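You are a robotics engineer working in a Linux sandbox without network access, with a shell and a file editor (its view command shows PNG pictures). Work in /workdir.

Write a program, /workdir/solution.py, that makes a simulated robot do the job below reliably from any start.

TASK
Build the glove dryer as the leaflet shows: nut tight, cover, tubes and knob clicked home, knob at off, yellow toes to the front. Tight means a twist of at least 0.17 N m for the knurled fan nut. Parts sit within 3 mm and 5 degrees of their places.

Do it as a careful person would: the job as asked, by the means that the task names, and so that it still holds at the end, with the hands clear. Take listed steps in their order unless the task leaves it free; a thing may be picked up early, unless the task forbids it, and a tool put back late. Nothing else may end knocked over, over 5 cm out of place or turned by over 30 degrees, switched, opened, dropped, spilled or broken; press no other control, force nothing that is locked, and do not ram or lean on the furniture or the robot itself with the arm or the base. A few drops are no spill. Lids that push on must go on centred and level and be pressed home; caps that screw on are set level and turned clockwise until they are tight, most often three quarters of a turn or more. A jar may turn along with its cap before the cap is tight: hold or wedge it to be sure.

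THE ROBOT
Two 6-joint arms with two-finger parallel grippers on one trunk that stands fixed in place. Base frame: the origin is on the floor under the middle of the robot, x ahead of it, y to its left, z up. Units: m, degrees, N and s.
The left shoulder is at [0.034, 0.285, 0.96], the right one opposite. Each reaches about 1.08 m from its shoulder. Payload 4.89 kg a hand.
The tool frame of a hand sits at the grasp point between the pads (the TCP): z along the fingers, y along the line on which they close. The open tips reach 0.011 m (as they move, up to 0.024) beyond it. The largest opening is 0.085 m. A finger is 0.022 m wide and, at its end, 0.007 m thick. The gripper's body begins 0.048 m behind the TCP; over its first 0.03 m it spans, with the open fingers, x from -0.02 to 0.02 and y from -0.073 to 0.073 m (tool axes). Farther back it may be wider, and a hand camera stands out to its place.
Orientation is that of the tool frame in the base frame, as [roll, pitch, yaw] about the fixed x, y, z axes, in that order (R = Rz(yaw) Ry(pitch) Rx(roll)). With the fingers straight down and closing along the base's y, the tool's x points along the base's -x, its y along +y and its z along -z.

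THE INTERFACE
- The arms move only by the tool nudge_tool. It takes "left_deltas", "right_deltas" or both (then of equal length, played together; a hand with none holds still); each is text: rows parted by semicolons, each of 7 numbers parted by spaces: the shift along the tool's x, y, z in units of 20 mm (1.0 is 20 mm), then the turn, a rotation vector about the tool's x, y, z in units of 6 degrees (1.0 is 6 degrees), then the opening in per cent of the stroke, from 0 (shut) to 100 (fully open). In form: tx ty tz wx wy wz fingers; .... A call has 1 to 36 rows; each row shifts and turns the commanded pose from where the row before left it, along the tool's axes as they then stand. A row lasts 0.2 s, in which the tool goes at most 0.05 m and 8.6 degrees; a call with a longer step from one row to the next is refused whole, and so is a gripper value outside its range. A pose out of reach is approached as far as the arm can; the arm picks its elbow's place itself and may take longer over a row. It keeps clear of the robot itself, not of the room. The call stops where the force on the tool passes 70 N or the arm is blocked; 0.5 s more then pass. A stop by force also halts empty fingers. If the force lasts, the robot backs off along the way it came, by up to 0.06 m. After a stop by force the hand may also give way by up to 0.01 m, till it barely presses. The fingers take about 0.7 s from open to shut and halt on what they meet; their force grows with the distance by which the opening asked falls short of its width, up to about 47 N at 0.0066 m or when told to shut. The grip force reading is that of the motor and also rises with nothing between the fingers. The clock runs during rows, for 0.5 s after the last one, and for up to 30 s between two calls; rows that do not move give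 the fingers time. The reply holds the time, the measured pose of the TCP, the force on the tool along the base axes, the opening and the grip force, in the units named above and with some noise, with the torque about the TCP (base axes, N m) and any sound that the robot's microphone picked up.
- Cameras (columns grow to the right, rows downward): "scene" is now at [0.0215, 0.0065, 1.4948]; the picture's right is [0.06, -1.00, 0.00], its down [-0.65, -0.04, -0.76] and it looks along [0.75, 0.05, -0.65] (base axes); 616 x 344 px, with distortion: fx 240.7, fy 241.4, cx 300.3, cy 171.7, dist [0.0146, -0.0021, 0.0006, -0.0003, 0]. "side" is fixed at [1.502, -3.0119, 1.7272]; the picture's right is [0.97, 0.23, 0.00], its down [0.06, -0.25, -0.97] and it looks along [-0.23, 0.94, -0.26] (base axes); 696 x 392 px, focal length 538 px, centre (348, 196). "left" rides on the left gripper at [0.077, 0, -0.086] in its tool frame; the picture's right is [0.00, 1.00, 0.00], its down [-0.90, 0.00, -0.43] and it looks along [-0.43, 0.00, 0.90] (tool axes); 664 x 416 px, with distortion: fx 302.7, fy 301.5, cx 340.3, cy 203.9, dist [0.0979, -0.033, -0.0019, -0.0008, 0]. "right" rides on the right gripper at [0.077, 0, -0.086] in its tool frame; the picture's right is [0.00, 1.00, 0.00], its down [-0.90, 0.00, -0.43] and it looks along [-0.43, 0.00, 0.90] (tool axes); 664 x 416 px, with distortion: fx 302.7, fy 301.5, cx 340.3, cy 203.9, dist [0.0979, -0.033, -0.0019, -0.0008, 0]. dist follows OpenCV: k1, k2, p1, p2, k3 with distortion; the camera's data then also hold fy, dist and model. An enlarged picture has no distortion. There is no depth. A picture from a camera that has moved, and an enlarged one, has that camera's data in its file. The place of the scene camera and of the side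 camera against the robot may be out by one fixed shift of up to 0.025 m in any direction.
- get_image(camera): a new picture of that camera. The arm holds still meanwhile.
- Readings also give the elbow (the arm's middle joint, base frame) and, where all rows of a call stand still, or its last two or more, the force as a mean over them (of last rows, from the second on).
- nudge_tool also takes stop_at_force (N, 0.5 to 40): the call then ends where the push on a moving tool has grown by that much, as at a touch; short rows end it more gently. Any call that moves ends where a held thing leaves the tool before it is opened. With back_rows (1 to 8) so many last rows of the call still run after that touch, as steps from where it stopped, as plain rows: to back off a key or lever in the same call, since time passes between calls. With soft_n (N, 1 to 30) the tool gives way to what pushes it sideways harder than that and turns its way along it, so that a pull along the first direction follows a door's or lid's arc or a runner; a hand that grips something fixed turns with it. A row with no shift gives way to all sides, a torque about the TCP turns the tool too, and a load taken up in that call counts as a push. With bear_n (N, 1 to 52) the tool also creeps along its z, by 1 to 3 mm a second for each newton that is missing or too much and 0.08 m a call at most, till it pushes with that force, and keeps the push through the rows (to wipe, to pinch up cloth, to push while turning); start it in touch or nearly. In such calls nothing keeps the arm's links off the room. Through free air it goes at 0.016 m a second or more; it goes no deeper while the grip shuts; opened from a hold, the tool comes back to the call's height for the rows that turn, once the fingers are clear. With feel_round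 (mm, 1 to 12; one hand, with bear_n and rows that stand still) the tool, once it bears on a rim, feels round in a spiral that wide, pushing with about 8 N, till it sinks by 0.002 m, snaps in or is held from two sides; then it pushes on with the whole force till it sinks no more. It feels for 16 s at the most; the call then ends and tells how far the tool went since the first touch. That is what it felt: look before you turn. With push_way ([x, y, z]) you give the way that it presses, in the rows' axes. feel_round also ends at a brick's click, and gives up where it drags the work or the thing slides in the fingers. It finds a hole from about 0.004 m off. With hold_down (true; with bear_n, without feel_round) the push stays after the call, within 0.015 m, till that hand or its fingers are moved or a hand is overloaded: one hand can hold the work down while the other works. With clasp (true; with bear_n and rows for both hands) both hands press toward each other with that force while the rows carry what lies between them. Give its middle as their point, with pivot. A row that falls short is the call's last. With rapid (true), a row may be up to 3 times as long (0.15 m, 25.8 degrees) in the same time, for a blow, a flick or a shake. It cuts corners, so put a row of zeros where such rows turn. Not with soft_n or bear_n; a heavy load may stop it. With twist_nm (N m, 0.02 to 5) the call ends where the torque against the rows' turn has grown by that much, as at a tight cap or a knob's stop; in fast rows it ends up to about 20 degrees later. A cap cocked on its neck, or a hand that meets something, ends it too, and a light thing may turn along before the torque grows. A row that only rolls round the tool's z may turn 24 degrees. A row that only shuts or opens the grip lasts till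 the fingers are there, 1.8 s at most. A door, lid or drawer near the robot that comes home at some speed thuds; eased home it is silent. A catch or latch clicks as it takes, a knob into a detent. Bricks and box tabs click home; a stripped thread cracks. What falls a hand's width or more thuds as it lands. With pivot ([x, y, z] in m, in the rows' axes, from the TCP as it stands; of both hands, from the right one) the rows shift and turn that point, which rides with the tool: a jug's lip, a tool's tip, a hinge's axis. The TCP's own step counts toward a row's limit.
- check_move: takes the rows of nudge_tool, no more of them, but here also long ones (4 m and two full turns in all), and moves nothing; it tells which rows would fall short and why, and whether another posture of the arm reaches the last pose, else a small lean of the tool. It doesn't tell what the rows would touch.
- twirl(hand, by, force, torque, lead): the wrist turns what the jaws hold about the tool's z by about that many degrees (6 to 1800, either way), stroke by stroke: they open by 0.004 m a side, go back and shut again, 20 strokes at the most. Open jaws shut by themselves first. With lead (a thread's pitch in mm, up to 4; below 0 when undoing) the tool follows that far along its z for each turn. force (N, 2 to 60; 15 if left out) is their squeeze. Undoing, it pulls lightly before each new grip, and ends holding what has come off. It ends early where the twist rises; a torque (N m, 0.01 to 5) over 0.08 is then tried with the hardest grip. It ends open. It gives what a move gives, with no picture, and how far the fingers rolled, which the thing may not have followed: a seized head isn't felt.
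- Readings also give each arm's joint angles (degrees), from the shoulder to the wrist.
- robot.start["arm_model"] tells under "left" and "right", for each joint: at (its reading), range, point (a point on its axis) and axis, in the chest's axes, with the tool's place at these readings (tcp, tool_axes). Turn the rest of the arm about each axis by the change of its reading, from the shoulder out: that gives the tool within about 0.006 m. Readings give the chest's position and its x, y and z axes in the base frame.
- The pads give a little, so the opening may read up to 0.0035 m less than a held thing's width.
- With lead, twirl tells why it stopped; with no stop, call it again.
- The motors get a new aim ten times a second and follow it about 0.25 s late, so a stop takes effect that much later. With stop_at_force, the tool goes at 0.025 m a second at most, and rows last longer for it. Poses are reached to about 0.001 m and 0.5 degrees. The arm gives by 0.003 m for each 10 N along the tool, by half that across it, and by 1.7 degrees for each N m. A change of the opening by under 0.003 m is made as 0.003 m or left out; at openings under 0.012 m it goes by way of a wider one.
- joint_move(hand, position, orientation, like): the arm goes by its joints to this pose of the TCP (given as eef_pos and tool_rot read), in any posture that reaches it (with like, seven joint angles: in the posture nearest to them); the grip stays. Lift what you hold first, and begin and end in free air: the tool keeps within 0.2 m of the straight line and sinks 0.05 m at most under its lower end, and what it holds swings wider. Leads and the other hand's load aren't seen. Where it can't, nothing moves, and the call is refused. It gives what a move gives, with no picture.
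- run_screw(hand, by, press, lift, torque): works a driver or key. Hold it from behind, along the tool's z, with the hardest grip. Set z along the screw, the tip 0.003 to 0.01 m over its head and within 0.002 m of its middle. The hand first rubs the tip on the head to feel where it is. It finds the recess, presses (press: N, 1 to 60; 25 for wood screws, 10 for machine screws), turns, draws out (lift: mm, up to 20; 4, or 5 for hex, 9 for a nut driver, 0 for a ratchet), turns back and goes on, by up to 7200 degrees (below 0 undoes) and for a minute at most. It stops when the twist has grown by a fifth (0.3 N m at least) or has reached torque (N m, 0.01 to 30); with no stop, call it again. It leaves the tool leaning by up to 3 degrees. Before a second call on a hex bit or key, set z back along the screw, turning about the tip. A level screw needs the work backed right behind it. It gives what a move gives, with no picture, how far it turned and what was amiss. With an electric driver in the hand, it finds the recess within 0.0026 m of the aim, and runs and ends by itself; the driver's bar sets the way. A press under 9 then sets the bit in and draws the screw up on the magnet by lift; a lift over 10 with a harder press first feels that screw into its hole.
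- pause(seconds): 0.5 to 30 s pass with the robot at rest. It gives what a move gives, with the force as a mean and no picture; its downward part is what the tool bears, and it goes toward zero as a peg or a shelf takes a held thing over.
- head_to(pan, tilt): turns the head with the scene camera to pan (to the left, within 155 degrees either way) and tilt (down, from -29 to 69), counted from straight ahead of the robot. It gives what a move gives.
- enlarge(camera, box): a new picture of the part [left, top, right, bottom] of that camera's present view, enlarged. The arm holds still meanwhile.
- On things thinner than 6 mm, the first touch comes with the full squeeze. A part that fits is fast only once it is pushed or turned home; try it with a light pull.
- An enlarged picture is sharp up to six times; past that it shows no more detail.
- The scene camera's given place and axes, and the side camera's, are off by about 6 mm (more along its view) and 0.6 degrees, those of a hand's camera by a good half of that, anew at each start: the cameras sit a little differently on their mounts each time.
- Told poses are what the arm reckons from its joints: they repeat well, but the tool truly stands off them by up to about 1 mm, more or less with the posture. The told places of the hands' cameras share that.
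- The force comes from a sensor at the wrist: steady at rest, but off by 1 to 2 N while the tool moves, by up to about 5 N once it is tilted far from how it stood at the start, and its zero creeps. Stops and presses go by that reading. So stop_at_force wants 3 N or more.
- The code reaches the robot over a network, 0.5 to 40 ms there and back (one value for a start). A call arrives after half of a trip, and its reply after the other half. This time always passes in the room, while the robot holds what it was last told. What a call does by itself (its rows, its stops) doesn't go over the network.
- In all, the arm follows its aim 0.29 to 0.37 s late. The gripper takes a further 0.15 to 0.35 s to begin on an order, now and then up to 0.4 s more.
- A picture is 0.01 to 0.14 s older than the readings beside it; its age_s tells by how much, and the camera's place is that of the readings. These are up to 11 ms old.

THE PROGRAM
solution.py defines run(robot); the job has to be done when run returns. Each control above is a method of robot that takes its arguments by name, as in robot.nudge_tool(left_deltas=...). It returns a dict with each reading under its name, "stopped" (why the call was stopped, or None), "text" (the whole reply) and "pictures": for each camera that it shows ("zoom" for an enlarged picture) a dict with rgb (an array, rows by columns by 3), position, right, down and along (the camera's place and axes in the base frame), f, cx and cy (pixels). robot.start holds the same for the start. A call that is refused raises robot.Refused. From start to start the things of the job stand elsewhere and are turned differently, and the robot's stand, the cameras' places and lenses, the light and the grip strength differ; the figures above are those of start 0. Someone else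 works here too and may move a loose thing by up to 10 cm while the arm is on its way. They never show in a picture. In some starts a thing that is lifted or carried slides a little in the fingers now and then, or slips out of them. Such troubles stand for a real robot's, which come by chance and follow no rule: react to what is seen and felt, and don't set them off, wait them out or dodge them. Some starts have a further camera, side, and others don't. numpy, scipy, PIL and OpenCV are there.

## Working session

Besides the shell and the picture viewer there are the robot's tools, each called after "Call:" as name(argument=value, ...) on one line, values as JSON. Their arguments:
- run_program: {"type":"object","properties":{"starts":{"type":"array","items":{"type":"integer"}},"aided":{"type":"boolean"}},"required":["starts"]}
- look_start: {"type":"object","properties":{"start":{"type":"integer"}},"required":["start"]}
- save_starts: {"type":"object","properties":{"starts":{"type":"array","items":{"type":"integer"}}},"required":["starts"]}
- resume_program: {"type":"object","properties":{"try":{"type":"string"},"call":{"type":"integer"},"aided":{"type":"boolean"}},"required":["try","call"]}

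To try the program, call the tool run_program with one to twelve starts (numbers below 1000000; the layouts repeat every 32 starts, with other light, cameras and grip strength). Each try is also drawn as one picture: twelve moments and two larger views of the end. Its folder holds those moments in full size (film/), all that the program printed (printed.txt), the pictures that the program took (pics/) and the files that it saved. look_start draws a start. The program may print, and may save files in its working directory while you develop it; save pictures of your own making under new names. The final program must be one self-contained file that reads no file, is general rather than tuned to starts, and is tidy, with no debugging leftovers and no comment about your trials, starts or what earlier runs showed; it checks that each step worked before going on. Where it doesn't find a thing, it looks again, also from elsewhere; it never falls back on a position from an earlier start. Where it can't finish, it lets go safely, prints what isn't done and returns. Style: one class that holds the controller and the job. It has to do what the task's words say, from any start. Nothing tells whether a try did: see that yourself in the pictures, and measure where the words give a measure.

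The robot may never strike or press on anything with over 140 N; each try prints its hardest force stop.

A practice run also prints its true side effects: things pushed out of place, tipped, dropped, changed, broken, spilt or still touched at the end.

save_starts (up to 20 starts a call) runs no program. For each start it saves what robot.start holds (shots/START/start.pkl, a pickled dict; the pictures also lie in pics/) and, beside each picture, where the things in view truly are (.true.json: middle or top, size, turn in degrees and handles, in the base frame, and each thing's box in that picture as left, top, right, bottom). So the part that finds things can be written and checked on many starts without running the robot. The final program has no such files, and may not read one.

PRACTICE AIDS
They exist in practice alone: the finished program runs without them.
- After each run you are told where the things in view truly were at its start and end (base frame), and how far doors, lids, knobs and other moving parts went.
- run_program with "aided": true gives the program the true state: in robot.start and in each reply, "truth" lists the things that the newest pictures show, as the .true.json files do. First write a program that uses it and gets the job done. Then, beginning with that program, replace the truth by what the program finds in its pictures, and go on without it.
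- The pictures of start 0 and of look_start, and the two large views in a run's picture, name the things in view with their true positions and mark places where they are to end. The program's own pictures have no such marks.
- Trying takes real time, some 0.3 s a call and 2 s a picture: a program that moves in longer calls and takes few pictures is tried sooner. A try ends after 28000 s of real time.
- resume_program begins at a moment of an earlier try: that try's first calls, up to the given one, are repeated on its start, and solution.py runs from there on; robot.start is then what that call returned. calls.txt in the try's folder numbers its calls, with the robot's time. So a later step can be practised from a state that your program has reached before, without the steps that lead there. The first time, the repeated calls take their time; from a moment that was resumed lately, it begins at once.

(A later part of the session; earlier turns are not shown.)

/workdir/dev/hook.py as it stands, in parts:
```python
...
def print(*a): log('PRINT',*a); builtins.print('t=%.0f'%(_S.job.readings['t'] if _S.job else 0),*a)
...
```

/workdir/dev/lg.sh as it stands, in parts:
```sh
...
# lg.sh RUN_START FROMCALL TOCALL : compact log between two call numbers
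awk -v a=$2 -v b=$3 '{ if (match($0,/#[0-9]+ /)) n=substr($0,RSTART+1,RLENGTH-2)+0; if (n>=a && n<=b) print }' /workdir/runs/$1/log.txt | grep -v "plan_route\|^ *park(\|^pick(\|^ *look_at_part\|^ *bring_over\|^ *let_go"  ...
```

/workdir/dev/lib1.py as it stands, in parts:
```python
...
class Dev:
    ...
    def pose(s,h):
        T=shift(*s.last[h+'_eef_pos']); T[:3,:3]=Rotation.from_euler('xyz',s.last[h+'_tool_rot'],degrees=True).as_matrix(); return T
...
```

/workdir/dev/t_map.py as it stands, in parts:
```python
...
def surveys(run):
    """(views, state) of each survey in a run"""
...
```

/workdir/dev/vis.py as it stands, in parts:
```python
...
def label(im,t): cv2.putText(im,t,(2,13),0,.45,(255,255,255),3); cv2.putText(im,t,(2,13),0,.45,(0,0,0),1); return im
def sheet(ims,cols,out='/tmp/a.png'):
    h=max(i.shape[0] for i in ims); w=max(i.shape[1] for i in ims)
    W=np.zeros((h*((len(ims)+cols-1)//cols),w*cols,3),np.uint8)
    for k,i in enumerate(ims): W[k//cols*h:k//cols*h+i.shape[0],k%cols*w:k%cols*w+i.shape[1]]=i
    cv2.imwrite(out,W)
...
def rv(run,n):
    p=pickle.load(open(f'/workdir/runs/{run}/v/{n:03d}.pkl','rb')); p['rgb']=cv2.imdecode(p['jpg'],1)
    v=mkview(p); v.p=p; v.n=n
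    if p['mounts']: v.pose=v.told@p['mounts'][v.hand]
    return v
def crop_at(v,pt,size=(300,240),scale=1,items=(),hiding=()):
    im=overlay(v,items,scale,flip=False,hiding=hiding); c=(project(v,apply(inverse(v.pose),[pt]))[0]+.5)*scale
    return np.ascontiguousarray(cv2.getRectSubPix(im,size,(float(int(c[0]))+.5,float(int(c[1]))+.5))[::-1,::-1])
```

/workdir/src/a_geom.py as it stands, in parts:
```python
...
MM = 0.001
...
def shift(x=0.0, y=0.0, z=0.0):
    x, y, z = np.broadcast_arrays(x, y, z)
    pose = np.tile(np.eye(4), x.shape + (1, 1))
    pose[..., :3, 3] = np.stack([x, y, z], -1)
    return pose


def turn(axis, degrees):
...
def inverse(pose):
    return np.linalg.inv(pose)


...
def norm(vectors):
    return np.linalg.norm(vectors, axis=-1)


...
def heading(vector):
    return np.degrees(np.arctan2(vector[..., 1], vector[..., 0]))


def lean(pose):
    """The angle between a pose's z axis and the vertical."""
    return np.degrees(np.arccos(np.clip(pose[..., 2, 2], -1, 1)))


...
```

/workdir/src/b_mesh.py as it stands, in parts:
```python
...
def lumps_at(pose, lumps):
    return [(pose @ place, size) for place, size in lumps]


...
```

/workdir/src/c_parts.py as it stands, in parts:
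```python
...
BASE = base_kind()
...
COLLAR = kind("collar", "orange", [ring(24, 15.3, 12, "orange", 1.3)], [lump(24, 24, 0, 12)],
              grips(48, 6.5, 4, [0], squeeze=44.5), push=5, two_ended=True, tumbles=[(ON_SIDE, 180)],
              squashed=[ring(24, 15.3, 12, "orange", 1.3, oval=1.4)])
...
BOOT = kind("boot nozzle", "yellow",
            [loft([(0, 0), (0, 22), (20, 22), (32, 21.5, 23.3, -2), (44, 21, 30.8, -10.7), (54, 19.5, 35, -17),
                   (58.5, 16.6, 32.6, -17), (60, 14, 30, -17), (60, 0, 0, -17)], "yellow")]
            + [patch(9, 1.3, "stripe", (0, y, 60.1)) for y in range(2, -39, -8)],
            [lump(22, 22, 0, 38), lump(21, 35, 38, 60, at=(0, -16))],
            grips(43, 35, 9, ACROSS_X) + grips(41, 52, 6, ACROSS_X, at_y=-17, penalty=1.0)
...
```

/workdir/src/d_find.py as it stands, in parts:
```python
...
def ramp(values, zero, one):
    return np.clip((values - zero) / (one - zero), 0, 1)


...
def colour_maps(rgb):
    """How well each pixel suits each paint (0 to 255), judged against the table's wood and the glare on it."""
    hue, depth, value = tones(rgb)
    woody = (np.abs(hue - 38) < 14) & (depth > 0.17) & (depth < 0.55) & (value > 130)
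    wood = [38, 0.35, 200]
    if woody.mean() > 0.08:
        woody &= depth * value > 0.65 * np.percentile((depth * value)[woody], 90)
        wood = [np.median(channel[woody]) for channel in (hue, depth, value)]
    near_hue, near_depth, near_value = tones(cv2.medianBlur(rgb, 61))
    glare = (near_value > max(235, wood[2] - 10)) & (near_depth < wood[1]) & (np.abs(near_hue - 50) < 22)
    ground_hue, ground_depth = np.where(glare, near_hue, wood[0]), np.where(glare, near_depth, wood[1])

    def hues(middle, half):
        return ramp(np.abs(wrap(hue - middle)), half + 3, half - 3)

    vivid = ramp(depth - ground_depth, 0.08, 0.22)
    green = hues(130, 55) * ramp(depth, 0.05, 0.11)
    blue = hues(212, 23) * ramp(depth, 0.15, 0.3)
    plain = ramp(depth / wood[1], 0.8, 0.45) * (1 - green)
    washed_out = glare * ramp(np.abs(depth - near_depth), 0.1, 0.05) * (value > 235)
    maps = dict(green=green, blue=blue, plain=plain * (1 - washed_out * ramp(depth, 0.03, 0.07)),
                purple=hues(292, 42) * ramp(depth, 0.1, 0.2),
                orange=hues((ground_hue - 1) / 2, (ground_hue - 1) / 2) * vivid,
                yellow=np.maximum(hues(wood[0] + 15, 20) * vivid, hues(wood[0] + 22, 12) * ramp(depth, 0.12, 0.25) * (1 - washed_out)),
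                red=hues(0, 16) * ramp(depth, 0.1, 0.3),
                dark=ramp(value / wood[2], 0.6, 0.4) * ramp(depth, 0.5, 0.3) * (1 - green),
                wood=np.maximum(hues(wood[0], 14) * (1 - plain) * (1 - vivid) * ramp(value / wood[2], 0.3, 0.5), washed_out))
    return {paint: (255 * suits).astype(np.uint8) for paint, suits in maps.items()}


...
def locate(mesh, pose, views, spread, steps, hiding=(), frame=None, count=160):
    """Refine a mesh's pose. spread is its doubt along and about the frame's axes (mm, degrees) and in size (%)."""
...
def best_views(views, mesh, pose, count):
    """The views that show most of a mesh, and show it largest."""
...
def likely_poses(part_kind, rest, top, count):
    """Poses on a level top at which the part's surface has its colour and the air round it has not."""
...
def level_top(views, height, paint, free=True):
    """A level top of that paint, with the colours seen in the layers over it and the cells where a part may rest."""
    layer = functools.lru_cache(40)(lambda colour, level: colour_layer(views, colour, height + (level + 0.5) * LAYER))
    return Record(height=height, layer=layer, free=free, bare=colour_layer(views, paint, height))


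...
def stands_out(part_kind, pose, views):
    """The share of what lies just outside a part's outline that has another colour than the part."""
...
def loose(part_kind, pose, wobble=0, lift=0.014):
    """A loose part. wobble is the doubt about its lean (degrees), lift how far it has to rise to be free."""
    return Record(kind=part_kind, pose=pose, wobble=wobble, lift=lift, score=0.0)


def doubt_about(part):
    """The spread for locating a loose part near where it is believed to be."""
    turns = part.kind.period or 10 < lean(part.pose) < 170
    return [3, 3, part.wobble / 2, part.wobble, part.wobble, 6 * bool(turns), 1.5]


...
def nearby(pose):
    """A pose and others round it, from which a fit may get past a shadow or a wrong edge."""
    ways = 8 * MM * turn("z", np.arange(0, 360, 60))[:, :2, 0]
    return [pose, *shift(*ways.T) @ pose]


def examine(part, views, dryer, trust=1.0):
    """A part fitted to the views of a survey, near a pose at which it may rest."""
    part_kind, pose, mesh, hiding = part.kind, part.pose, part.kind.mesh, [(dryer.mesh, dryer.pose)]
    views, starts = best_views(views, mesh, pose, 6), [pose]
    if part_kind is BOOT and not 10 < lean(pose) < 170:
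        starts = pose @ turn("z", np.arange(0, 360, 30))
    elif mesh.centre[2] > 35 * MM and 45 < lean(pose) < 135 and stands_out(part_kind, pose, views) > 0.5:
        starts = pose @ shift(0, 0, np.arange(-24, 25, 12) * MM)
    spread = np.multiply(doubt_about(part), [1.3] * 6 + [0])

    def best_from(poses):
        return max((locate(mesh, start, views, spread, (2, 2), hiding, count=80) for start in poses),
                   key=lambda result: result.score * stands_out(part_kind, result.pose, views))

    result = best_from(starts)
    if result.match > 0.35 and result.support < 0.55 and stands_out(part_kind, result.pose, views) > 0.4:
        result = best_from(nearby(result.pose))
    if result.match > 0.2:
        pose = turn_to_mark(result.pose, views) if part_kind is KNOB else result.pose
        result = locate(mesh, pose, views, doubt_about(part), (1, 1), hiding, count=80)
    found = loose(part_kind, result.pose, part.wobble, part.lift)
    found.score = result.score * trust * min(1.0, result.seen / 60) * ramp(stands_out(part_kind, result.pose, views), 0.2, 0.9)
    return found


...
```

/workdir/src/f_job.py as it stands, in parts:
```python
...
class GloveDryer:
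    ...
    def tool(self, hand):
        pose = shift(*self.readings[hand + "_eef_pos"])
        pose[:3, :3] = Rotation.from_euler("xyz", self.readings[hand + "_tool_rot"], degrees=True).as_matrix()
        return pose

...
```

View /tmp/a.png

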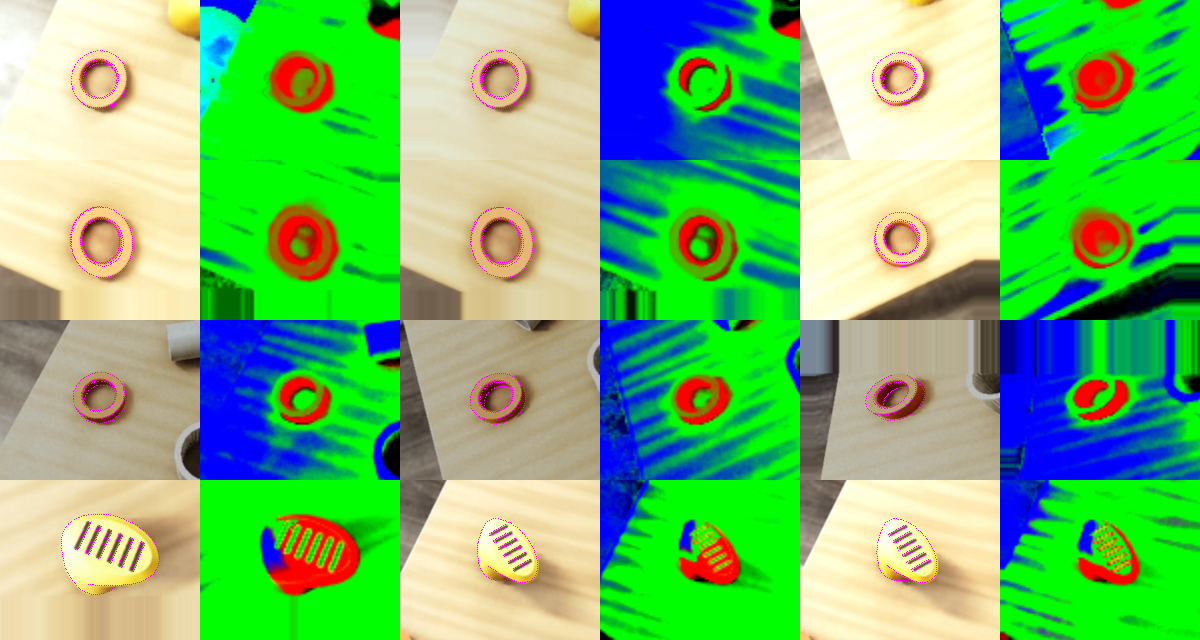

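```bash
cd /workdir && python3 - <<'EOF'
def edit(p,*pairs):
    s=open(p).read()
    for a,b in pairs:
        assert s.count(a)==1,(p,a,s.count(a))
        s=s.replace(a,b)
    open(p,'w').write(s)
s=open('src/d_find.py').read()
old=s[s.index('    if part_kind is BOOT and not 10 < lean(pose) < 170:'):s.index('    if result.match > 0.2:')]
edit('src/d_find.py',(old,'''    if part_kind is COLLAR:
        starts = nearby(pose)
    elif part_kind is BOOT and not 10 < lean(pose) < 170:
        starts = [pose @ pivot @ turn("z", yaw) @ inverse(pivot)
                  for yaw in range(0, 360, 30) for pivot in (np.eye(4), shift(*mesh.centre))]
    elif mesh.centre[2] > 35 * MM and 45 < lean(pose) < 135 and stands_out(part_kind, pose, views) > 0.5:
        starts = pose @ shift(0, 0, np.arange(-24, 25, 12) * MM)
    spread = np.multiply(doubt_about(part), [1.3] * 6 + [0])
    result = max((locate(mesh, start, views, spread, (2, 2), hiding, count=80) for start in starts),
                 key=lambda result: result.support * result.score * stands_out(part_kind, result.pose, views))
'''),
('''    glare = (near_value > max(235, wood[2] - 10)) & (near_depth < wood[1]) & (np.abs(near_hue - 50) < 22)''',
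 '''    glare = (near_value > wood[2] - 10) & (near_depth < wood[1]) & (np.abs(near_hue - wood[0] - 10) < 22)'''),
('''    washed_out = glare * ramp(np.abs(depth - near_depth), 0.1, 0.05) * (value > 235)
    maps = dict(green=green, blue=blue, plain=plain * (1 - washed_out * ramp(depth, 0.03, 0.07)),''',
'''    washed_out = glare * ramp(np.abs(depth - near_depth), 0.1, 0.05) * ramp(depth, 0.04, 0.08) * (value > 240)
    maps = dict(green=green, blue=blue, plain=plain,'''),
('''    ground_hue, ground_depth = np.where(glare, near_hue, wood[0]), np.where(glare, near_depth, wood[1])
''','''    ground_hue = np.where(glare, np.maximum(near_hue, wood[0]), wood[0])
    ground_depth = np.where(glare, np.maximum(near_depth, 0.4 * wood[1]), wood[1])
'''))
EOF
time python3 dev/t_survey.py
```

```text
128 n18 t15 low shor0.34 filt0.42 coll0.42  
130 n18 t16 low long0.42 coll0.47 shor0.47  
132 n18 t17 low fan 0.46 knob0.49 long0.54  
135 n18 t18 low coll0.53 boot0.54 glov0.54  
146 n18 t17 low long0.46 fan 0.52 long0.55  
147 n18 t16 low long0.54 fan 0.56 cart0.59  
129 n18 t15 low fan 0.48 long0.53 knob0.54  
131 n18 t15 low fan 0.50 shor0.51 filt0.54  
133 n18 t17 low fan 0.51 long0.52 coll0.55  
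134 n18 t14 low fan 0.46 shor0.53 shor0.55  
142 n17 t14 low long0.45 fan 0.49 coll0.54  MISS boot nozzle [0.87  0.461]
157 n18 t16 low knob0.47 filt0.48 fan 0.49  
136 n18 t15 low fan 0.49 long0.52 cart0.53  
137 n18 t14 low long0.46 fan 0.46 shor0.50  
138 n18 t15 low cove0.50 fan 0.51 shor0.51  
145 n18 t16 low coll0.29 fan 0.33 coll0.35 EXTRA collar [0.723 0.426] 0.29 MISS collar [0.724 0.434]
149 n18 t15 low glov0.43 fan 0.47 long0.47  
150 n18 t14 low fan 0.46 shor0.53 knob0.53  
151 n18 t16 low long0.33 fan 0.35 filt0.39  
154 n18 t15 low fan 0.45 cart0.48 shor0.49  
155 n18 t15 low fan 0.37 long0.46 knob0.48  
159 n18 t16 low long0.45 fan 0.54 filt0.61  
fan 0.59/0.78 long  0.42/0.55 colla 0.44/0.62 glove 0.52/0.63 boot  0.54/0.67 knob 0.47/0.57 short 0.46/0.56 cover 0.49/0.58 fan n 0.35/0.48 cartr 0.47/0.59 filte 0.42/0.63
real	3m0.057s
user	5m53.265s
sys	0m0.616s
```

```bash
cd /workdir && cat > /tmp/t.py <<'EOF'
exec(open("/workdir/dev/t_survey.py").read().split("\nif __name__")[0])
k=BOOT;xy=(.87,.461)
for V,st in surveys('016_start142'):
    B=st['base']; P=st['parts']; pose=min((p for n,p in P if n==k.name),key=lambda p:norm(p[:2,3]-xy)); h=B[2,3]
    if norm(pose[:2,3]-xy)>.01: break
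    dryer=Record(pose=B,mesh=BASE.mesh,lumps=lumps_at(B,BASE.lumps)); top=level_top(V,h,'wood')
    L=[p for p in likely_poses(k,k.rests[0],top,30) if norm((p-pose)[:2,3])<.04]; vs=best_views(V,k.mesh,pose,6)
    for g in L:
        print(((g-pose)[:2,3]*1e3).round(),heading(g[:3,0]),heading(pose[:3,0]))
        f=examine(loose(k,g),V,dryer); print('  ex',((f.pose-pose)[:2,3]*1e3).round(),heading(f.pose[:3,0]),f.score)
        for steps in ((4,2,2),(8,4,2)):
            rs=[locate(k.mesh,g@turn('z',y),vs,[6,6,0,0,0,10,0],steps,count=80) for y in range(0,360,30)]; r=max(rs,key=lambda r:r.score); print('  ',steps,((r.pose-pose)[:2,3]*1e3).round(),heading(r.pose[:3,0]),r.score)
EOF
python3 /tmp/t.py
```

```text
[ -6. -17.] -75.00000000000003 -38.36769425417034
  ex [ -9. -13.] -37.07953318970135 0.23295791401881719
   (4, 2, 2) [ -1. -10.] -22.820628014702603 0.2597812053888591
   (8, 4, 2) [-5. -8.] -76.30526778115028 0.33281935146853897
[-2. -8.] -45.000000000000014 -38.29378264319228
  ex [-5. -6.] -39.62374904639567 0.34120673749212954
   (4, 2, 2) [-0. -0.] -37.79131241675257 0.473625916620971
   (8, 4, 2) [-1. -9.] -35.88342702170071 0.3264134764991379
[ -5. -12.] -59.99999999999999 -38.88279240855578
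  ex [-3. -7.] -31.31185470661918 0.2654433444275942
   (4, 2, 2) [-1. -1.] -40.393300864891025 0.4261134259260936
   (8, 4, 2) [ -9. -14.] -64.58185228435184 0.342002997233022
```

```bash
cd /workdir && python3 - <<'EOF'
p='src/d_find.py'; s=open(p).read()
old=s[s.index('    if part_kind is COLLAR:\n        starts = nearby'):s.index('    if result.match > 0.2:')]
new='''    if part_kind is BOOT and not 10 < lean(pose) < 170:
        starts = pose @ turn("z", np.arange(0, 360, 30))
    elif mesh.centre[2] > 35 * MM and 45 < lean(pose) < 135 and stands_out(part_kind, pose, views) > 0.5:
        starts = pose @ shift(0, 0, np.arange(-24, 25, 12) * MM)
    spread = np.multiply(doubt_about(part), [1.3] * 6 + [0])
    result = max((locate(mesh, start, views, spread, (2, 2), hiding, count=80) for start in starts),
                 key=lambda result: result.score * stands_out(part_kind, result.pose, views))
    if part_kind.colour not in ("plain", "dark") and result.match > 0.3 and result.support < 0.7:
        result = max((locate(mesh, start, views, spread, (2, 2), hiding, count=80) for start in nearby(result.pose)),
                     key=lambda result: result.support * result.score)
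'''
open(p,'w').write(s.replace(old,new))
EOF
time python3 dev/t_survey.py | grep "MISS\|EXTRA\|^fan\|^145\|^142"
```

```text
142 n17 t16 low long0.45 fan 0.49 coll0.54  MISS boot nozzle [0.87  0.461]
145 n18 t18 low fan 0.33 coll0.34 coll0.35  
fan 0.59/0.78 long  0.42/0.55 colla 0.44/0.62 glove 0.52/0.63 boot  0.54/0.67 knob 0.47/0.57 short 0.46/0.56 cover 0.49/0.58 fan n 0.35/0.48 cartr 0.47/0.59 filte 0.42/0.63
real	2m57.447s
user	5m47.345s
sys	0m0.677s
```

```bash
cd /workdir && grep -n "PRINT" runs/017_start15[1459]/log.txt runs/017_start149/log.txt | cut -c1-120 | grep -v "brought"; for f in 154 155 149; do grep -B9 "PRINT trying again, as the base" runs/017_start$f/log.txt | grep "base \[\|in_hand\|bring_over" | cut -c1-170; done
```

```text
runs/017_start151/log.txt:395:PRINT trying again, as the collar slipped out of the fingers
runs/017_start151/log.txt:654:PRINT trying again, as the collar does not sit right
runs/017_start151/log.txt:714:PRINT trying again, as the collar does not go in
runs/017_start151/log.txt:784:PRINT trying again, as the collar does not go in
runs/017_start151/log.txt:854:PRINT trying again, as the collar does not go in
runs/017_start151/log.txt:876:PRINT trying again, as the collar is not where it was seen
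runs/017_start151/log.txt:949:PRINT trying again, as no collar is in sight
runs/017_start151/log.txt:952:PRINT stopped, as DEV: enough sweeps; not done: collar, short tube, short tube, long tube,
runs/017_start154/log.txt:532:PRINT trying again, as the base is not where it was
runs/017_start154/log.txt:837:PRINT stopped, as DEV: enough sweeps; not done: glove nozzle, boot nozzle, boot nozzle
runs/017_start155/log.txt:313:PRINT trying again, as the collar slipped out of the fingers
runs/017_start155/log.txt:493:PRINT trying again, as the collar is not where it was seen
runs/017_start155/log.txt:671:PRINT trying again, as the base is not where it was
runs/017_start155/log.txt:736:PRINT trying again, as the base is not where it was
runs/017_start155/log.txt:800:PRINT trying again, as the base is not where it was
runs/017_start155/log.txt:819:PRINT stopped, as DEV: enough sweeps; not done: short tube, short tube, long tube, glove n
runs/017_start159/log.txt:583:PRINT trying again, as the short tube is not where it was seen
runs/017_start159/log.txt:938:PRINT the glove dryer is built
runs/017_start149/log.txt:658:PRINT trying again, as the base is not where it was
runs/017_start149/log.txt:1017:PRINT the glove dryer is built
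  bring_over(<0.9187 -0.1666 0.8122 l0 h12>, 0.053)
    find_in_hand() = fit(sup 0.73 match 0.94 seen 72 vals [-0.1  0.2  0.  -0.4 -0.1  0.   1.3]) 
  base [view82] fit(sup 0.66 match 1.00 seen 13 vals [-0.2  0.2 -0.  -0.   0.   0.  -0. ]) est-true [ 0.8 -0.  -0.8] yaw 0.5
  base [view82] fit(sup 0.76 match 1.00 seen 13 vals [ 0.8  1.6 -0.   0.   0.   0.  -0. ]) est-true [ 1.8  1.3 -0.8] yaw 0.5
    find_in_hand() = fit(sup 0.82 match 0.70 seen 58 vals [-0.2  0.1 -0.   0.2  0.  -0.   0. ]) 
  base [view213] fit(sup 0.00 match 0.00 seen 0 vals [0. 0. 0. 0. 0. 0. 0.]) est-true [-0.6 -0.7 -0.3] yaw 0.3
  base [view213] fit(sup 0.00 match 0.00 seen 0 vals [0. 0. 0. 0. 0. 0. 0.]) est-true [-0.6 -0.7 -0.3] yaw 0.3
    find_in_hand() = fit(sup 0.79 match 0.76 seen 73 vals [-0.   0.3  0.   0.1  0.  -0.   0.2]) 
  base [view248] fit(sup 0.00 match 0.00 seen 0 vals [0. 0. 0. 0. 0. 0. 0.]) est-true [ 0.7 -0.3 -0.3] yaw 0.1
  base [view248] fit(sup 0.00 match 0.00 seen 0 vals [0. 0. 0. 0. 0. 0. 0.]) est-true [ 0.7 -0.3 -0.3] yaw 0.1
  bring_over(<0.9282 -0.1913 0.8127 l0 h-28>, 0.053)
    find_in_hand() = fit(sup 0.71 match 0.98 seen 61 vals [ 0.1  0.3 -0.   0.3  0.1 -0.  -0.1]) 
  base [view283] fit(sup 0.00 match 0.00 seen 0 vals [0. 0. 0. 0. 0. 0. 0.]) est-true [ 0.7 -0.4 -0.3] yaw 0.2
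  base [view283] fit(sup 0.00 match 0.00 seen 0 vals [0. 0. 0. 0. 0. 0. 0.]) est-true [ 0.7 -0.4 -0.3] yaw 0.2
  bring_over(<0.8671 -0.2432 0.8114 l0 h-34>, 0.053)
    find_in_hand() = fit(sup 0.70 match 0.94 seen 73 vals [-0.1 -0.2 -0.   0.3  0.1  0.  -1.4]) 
  base [view91] fit(sup 0.62 match 0.92 seen 22 vals [-0.1  1.  -0.   0.   0.   0.1 -0. ]) est-true [ 0.3  1.4 -1.6] yaw -0.2
  base [view91] fit(sup 0.64 match 0.86 seen 21 vals [-1.3  1.8 -0.   0.   0.  -0.1 -0. ]) est-true [-0.9  2.2 -1.6] yaw -0.4
```

```bash
cd /workdir && sed -n 380,396p runs/017_start151/log.txt | grep -v plan_route | cut -c1-170; echo ...; sed -n 560,656p runs/017_start151/log.txt | grep -v "plan_route\|park\|base \[" | sed -e "s/stopped in row [0-9]* ([a-z]* hand): //; s/the force on the tool changed by.*/touch/; s/  */ /g" | cut -c1-190
```

```text
pick(MOVE(collar right <0.7939 0.0371 0.7388 l0 h-45> tool<0.7935 0.0375 0.7639 l170 h135> w48 -> <0.9258 -0.0806 0.7998 l0 h-0> tool<0.9253 -0.0805 0.8249 l170 h180> cos
  park(left)
  #281 t493  R2 <0.8024 -0.1757 0.9587 l180 h180> w61.6/62.0 g0 F[1 0 0]  
  #282 t495  R6 <0.7868 0.0447 0.9594 l170 h135> w61.6/62.0 g0 F[ 0  0 -1]  
  #283 t496  R4 <0.7870 0.0447 0.8233 l170 h135> w61.6/62.0 g0 F[0 0 0]  
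  look_at_part(right, [collar <0.7939 0.0371 0.7388 l0 h-45>])
    see [view130] fit(sup 0.65 match 1.00 seen 131 vals [ 0.1 -1.4  0.  -0.  -0.  -0.   0.8]) 
    now [collar <0.7939 0.0358 0.7388 l0 h-45>] est-true [ 0.9 -1.2 -1.2] yaw -0.0
  #285 t497  R2 <0.7923 0.0378 0.7780 l170 h135> w61.6/62.0 g0 F[ 0 -1  0]  
  #286 t499  R3 <0.7945 0.0369 0.7645 l170 h135> w61.6/62.0 g0 F[ 0 -1  0] {'stop_at_force': 6} 
  #287 t500  R3 <0.7945 0.0369 0.7645 l170 h135> w44.7/44.5 g0 F[0 0 0]  
  #288 t502  R4 <0.7937 0.0362 0.7780 l170 h135> w44.7/44.5 g0 F[ 0  0 -1] {'stop_at_force': 8} 
  find_in_hand() = fit(sup 0.05 match 0.00 seen 164 vals [ 0.2 -0.2 -0.  -0.  -0.   0.  -3.1]) 
     <0.7941 0.0358 0.7523 l0 h-45> moved [ 0.2 -0.2  0.  -0.  -0.   0. ] truth-
PRINT trying again, as the collar slipped out of the fingers
free_hands()
...
 #402 t680 L14 <0.6645 -0.1429 0.8895 l140 h150> w44.7/44.5 g1 F[ 2 2 -1] 
 #403 t682 L5 <0.8106 -0.2807 0.8893 l140 h150> w44.7/44.5 g2 F[ 2 2 -1] 
 find_in_hand() = fit(sup 0.79 match 0.88 seen 105 vals [ 3.1 0. 0. -0. 0.4 -0. 2.1]) 
 <0.8199 -0.2860 0.8643 l1 h-30> moved [ 3. 0. 0. -0. 0.4 -0. ] est-true [ 3. -2.1 -1.7] yaw -0.0
 insert([collar <0.1100 -0.0520 0.0610 l0 h0>], <0.8086 -0.2788 0.8246 l140 h150>)
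 #405 t685 L1 <0.8069 -0.2796 0.8592 l140 h150> w44.7/44.5 g1 F[ 3 3 -1] {'stop_at_force': 6} 
 #406 t686 L1 <0.8091 -0.2788 0.8579 l139 h150> w44.7/44.5 g2 F[ 3 3 -1] {'stop_at_force': 6} 
 #407 t688 L23 <0.8088 -0.2796 0.8481 l139 h150> w46.3/44.5 g7 F[ 2 3 -1] {'stop_at_force': 4} STOP touch
 #408 t694 L3 <0.8096 -0.2804 0.8407 l138 h150> w46.3/44.5 g7 F[ 2 2 -1] {'bear_n': 10, 'feel_round': 4} STOP it sank and bears again, or is held from two sides; the commanded pose is now th
 #409 t700 L3 <0.8106 -0.2810 0.8355 l137 h150> w46.3/44.5 g6 F[3 2 0] {'bear_n': 10, 'feel_round': 4} STOP it sank and bears again, or is held from two sides; the commanded pose is now the 
 SEAT collar False miss [ 2. -2.2 10.9] tilt 40 fast False
 #410 t702 L9 <0.8107 -0.2810 0.8657 l138 h150> w46.3/44.5 g6 F[ 2 3 -1] {'stop_at_force': 8} 
 bring_over(<0.8183 -0.2842 0.7998 l0 h-30>, 0.065)
 #411 t703 L1 <0.8089 -0.2787 0.8890 l140 h150> w46.3/44.5 g6 F[ 2 3 -2] 
 find_in_hand() = fit(sup 0.22 match 0.66 seen 106 vals [-1.1 -0.1 -0. 0. -0.1 0. 1.8]) 
 <0.8176 -0.2837 0.8642 l0 h-30> moved [-1. -0.1 0. 0. -0.1 0. ] est-true [ 3.6 -1.7 -11.8] yaw -0.0
 insert([collar <0.1100 -0.0520 0.0610 l0 h0>], <0.8079 -0.2786 0.8246 l140 h150>)
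 #413 t705 L1 <0.8081 -0.2786 0.8586 l140 h150> w46.3/44.5 g6 F[ 3 3 -1] {'stop_at_force': 6} 
 #414 t709 L23 <0.8082 -0.2788 0.8391 l140 h150> w46.3/44.5 g6 F[ 3 2 -1] {'stop_at_force': 4} STOP touch
 #415 t715 L3 <0.8088 -0.2798 0.8240 l137 h151> w46.0/44.5 g5 F[3 3 1] {'bear_n': 10, 'feel_round': 4} STOP it sank and bears again, or is held from two sides; the commanded pose is now the 
 #416 t716 L5 <0.8087 -0.2798 0.8240 l136 h151> w46.0/44.5 g41 F[3 3 5] {'bear_n': 5.0} 
 SEAT collar True miss [ 0.8 -1.2 -0.6] tilt 40 fast False
 let_go()
 #417 t718 L3 <0.8087 -0.2798 0.8241 l136 h151> w61.6/62.0 g0 F[ 3 3 -1] 
 #418 t720 L5 <0.7733 -0.2602 0.8640 l136 h151> w61.6/62.0 g0 F[ 3 3 -2] 
 #419 t721 L1 <0.7720 -0.2602 0.8672 l136 h151> w61.6/62.0 g0 F[ 3 2 -2] 
secure([collar <0.1100 -0.0520 0.0610 l0 h0>])
 find_at_place() = fit(sup 0.36 match 0.68 seen 133 vals [-0.8 -1.2 1.1 -0.3 -0.2 0. 3.3] beside 1.4 above 19.1 lean 0.4 turned 0.0) 
 AT collar [176] est-true [ 7. -2.2 -4.2] yaw 0.0
 adjust([collar <0.1100 -0.0520 0.0610 l0 h0>], fit(sup 0.36 match 0.68 seen 133 vals [-0.8 -1.2 1.1 -0.3 -0.2 0. 3.3] beside 1.4 above 19.1 lean 0.4 turned 0.0))
 #421 t726 L19 <0.4210 0.4497 1.1225 l180 h180> w61.6/62.0 g0 F[0 0 0] 
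 #422 t726 L1 <0.4203 0.4498 1.1205 l180 h-180> w61.6/62.0 g0 F[1 0 0] 
 #423 t730 R11 <0.8203 -0.2846 0.9033 l180 h-179> w61.9/62.0 g0 F[1 0 0] 
 #424 t732 R2 <0.8209 -0.2836 0.8537 l180 h-180> w61.9/62.0 g0 F[ 0 -1 0] 
 #425 t733 R3 <0.8207 -0.2835 0.8426 l180 h-180> w61.9/62.0 g0 F[0 0 0] {'stop_at_force': 6} 
 #426 t735 R3 <0.8207 -0.2831 0.8429 l180 h-180> w48.4/44.5 g16 F[0 3 2] 
 #427 t736 R1 <0.8207 -0.2831 0.8429 l180 h-180> w48.4/44.5 g15 F[1 3 2] {'stop_at_force': 10} 
 #428 t737 R5 <0.8208 -0.2831 0.8429 l180 h-180> w48.4/44.5 g15 F[-3 3 5] {'bear_n': 5.0} 
 #429 t739 R5 <0.8208 -0.2831 0.8429 l180 h-180> w48.4/44.5 g16 F[-1 3 10] {'bear_n': 10.0} 
 #430 t741 R6 <0.8208 -0.2831 0.8429 l180 h-180> w48.4/44.5 g16 F[0 3 4] {'bear_n': 3} 
 let_go()
 #431 t743 R3 <0.8208 -0.2830 0.8430 l180 h-180> w61.9/62.0 g0 F[1 0 0] 
 #432 t745 R5 <0.8199 -0.2839 0.9020 l180 h-180> w61.9/62.0 g0 F[1 0 0] 
secure([collar <0.1100 -0.0520 0.0610 l0 h0>])
 find_at_place() = fit(sup 0.47 match 0.96 seen 123 vals [-0.5 1.4 1.2 -0.1 -0.7 -0. 7. ] beside 1.5 above 13.2 lean 0.7 turned 0.0) 
 AT collar [177] est-true [ 4.5 -0.4 -10. ] yaw 0.0
 adjust([collar <0.1100 -0.0520 0.0610 l0 h0>], fit(sup 0.47 match 0.96 seen 123 vals [-0.5 1.4 1.2 -0.1 -0.7 -0. 7. ] beside 1.5 above 13.2 lean 0.7 turned 0.0))
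 #434 t746 R1 <0.8179 -0.2849 0.8962 l180 h-180> w61.9/62.0 g0 F[1 0 0] 
 #435 t747 R2 <0.8179 -0.2847 0.8479 l180 h-180> w61.9/62.0 g0 F[0 0 0] 
 #436 t748 R3 <0.8179 -0.2848 0.8366 l180 h-180> w61.9/62.0 g0 F[1 0 0] {'stop_at_force': 6} 
 #437 t750 R3 <0.8177 -0.2833 0.8373 l180 h-179> w48.4/44.5 g17 F[1 4 2] 
 #438 t751 R1 <0.8177 -0.2833 0.8373 l180 h-179> w48.4/44.5 g16 F[2 4 2] {'stop_at_force': 10} 
 #439 t753 R5 <0.8177 -0.2833 0.8372 l180 h-179> w48.4/44.5 g16 F[0 4 4] {'bear_n': 5.0} 
 #440 t755 R5 <0.8178 -0.2831 0.8370 l180 h-179> w48.4/44.5 g16 F[-1 4 9] {'bear_n': 10.0} 
 #441 t756 R6 <0.8178 -0.2831 0.8369 l180 h-179> w48.4/44.5 g17 F[0 4 4] {'bear_n': 3} 
 let_go()
 #442 t758 R3 <0.8178 -0.2830 0.8369 l180 h-179> w62.4/62.0 g0 F[1 0 0] 
 #443 t760 R6 <0.8177 -0.2852 0.8954 l180 h-179> w62.4/62.0 g0 F[1 0 0] 
 #444 t761 R1 <0.8180 -0.2829 0.8964 l180 h-179> w62.4/62.0 g0 F[0 0 0] 
secure([collar <0.1100 -0.0520 0.0610 l0 h0>])
 find_at_place() = fit(sup 0.46 match 0.98 seen 125 vals [-0.4 1.2 1.6 0. -0.6 -0. 6.9] beside 1.3 above 13.6 lean 0.6 turned 0.0) 
 AT collar [178] est-true [ 4.6 -0.4 -9.7] yaw -0.0
 adjust([collar <0.1100 -0.0520 0.0610 l0 h0>], fit(sup 0.46 match 0.98 seen 125 vals [-0.4 1.2 1.6 0. -0.6 -0. 6.9] beside 1.3 above 13.6 lean 0.6 turned 0.0))
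 #446 t762 R1 <0.8180 -0.2843 0.8977 l179 h-180> w62.4/62.0 g0 F[0 0 0] 
 #447 t763 R2 <0.8181 -0.2842 0.8491 l179 h-180> w62.4/62.0 g0 F[1 0 0] 
 #448 t764 R3 <0.8184 -0.2842 0.8371 l180 h-180> w61.9/62.0 g0 F[0 0 0] {'stop_at_force': 6} 
 #449 t766 R3 <0.8183 -0.2829 0.8378 l180 h-180> w48.4/44.5 g16 F[1 5 2] 
 #450 t767 R1 <0.8183 -0.2829 0.8378 l180 h-180> w48.4/44.5 g16 F[1 5 2] {'stop_at_force': 10} 
 #451 t769 R5 <0.8183 -0.2829 0.8378 l180 h-180> w48.4/44.5 g16 F[1 5 4] {'bear_n': 5.0} 
 #452 t770 R5 <0.8184 -0.2828 0.8376 l180 h-180> w48.4/44.5 g16 F[-1 5 9] {'bear_n': 10.0} 
 #453 t772 R6 <0.8184 -0.2828 0.8376 l180 h-180> w48.4/44.5 g16 F[0 5 3] {'bear_n': 3} 
 let_go()
 #454 t774 R3 <0.8184 -0.2827 0.8376 l180 h-180> w62.4/62.0 g0 F[1 0 0] 
 #455 t776 R6 <0.8181 -0.2848 0.8962 l180 h-180> w62.4/62.0 g0 F[1 0 0] 
 #456 t777 R1 <0.8182 -0.2826 0.8973 l180 h-180> w62.4/62.0 g0 F[1 0 0] 
secure([collar <0.1100 -0.0520 0.0610 l0 h0>])
 find_at_place() = fit(sup 0.45 match 0.97 seen 122 vals [ 0.2 1.3 6. 0.1 -0.6 0. 7.9] beside 1.3 above 12.0 lean 0.7 turned 0.0) 
 AT collar [179] est-true [ 5.3 -0.2 -11.3] yaw 0.0
PRINT trying again, as the collar does not sit right
free_hands()
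 #458 t780 R5 <0.8182 -0.2828 0.9481 l180 h-180> w62.4/62.0 g0 F[0 0 0] {'stop_at_force': 15} 
```

```bash
cd /workdir && cat > /tmp/t.py <<'EOF'
exec(open("/workdir/dev/vis.py").read())
ims=[]
for n in (174,175,176,177,179,180,181,182,183,184):
    v=rv('017_start151',n); pt=np.array([.815,-.284,.83]) if not v.p['load'] else (v.tool@v.p['load'][1])[:3,3]
    ims.append(label(crop_at(v,pt,(340,300),1.5,[]),'%d %s'%(n,bool(v.p['load']))))
sheet(ims,5)
EOF
python3 /tmp/t.py; sed -n 656,716p runs/017_start151/log.txt | grep "next_move\|see \[\|now \[\|in_hand\|moved\|SEAT" | cut -c1-200
```

```text
next_move([4]) = MOVE(collar right <0.8184 -0.2832 0.8117 l1 h0> tool<0.8181 -0.2833 0.8357 l179 h-180> w48 -> <0.8181 -0.2845 0.7998 l0 h0> tool<0.8181 -0.2845 0.8237 l180 h-180> cost 2.5 site) 
    see [view180] fit(sup 0.44 match 0.94 seen 105 vals [-1.9  1.1  0.3 -0.8 -2.3 -0.   1.5]) 
    now [collar <0.8167 -0.2822 0.8121 l3 h0>] est-true [  3.4   0.9 -10.9] yaw 0.0
    find_in_hand() = fit(sup 0.24 match 0.41 seen 177 vals [-1.1  0.2 -0.   0.   0.1  0.   0. ]) 
       <0.8180 -0.2834 0.8647 l0 h0> moved [-1.1  0.2  0.   0.   0.1  0. ] est-true [  1.   -0.4 -12.3] yaw 0.0
  SEAT collar False miss [-2.1  1.2  8.2] tilt 0 fast False
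    find_in_hand() = fit(sup 0.22 match 0.42 seen 176 vals [-1.4  0.  -0.   0.1  0.   0.  -1.6]) 
       <0.8173 -0.2847 0.8649 l0 h0> moved [-1.4  0.   0.   0.1  0.   0. ] est-true [  1.3  -0.7 -14.1] yaw 0.0
  SEAT collar False miss [ 0.  -0.3  8.1] tilt 0 fast False
    find_in_hand() = fit(sup 0.22 match 0.41 seen 173 vals [-1.2 -0.2 -0.   0.   0.   0.  -2. ]) 
       <0.8144 -0.2836 0.8645 l0 h-0> moved [-1.2 -0.2 -0.   0.   0.   0. ] est-true [  1.4  -0.6 -14.5] yaw -0.0
  SEAT collar False miss [-0.  -0.5  7.4] tilt 0 fast False
```

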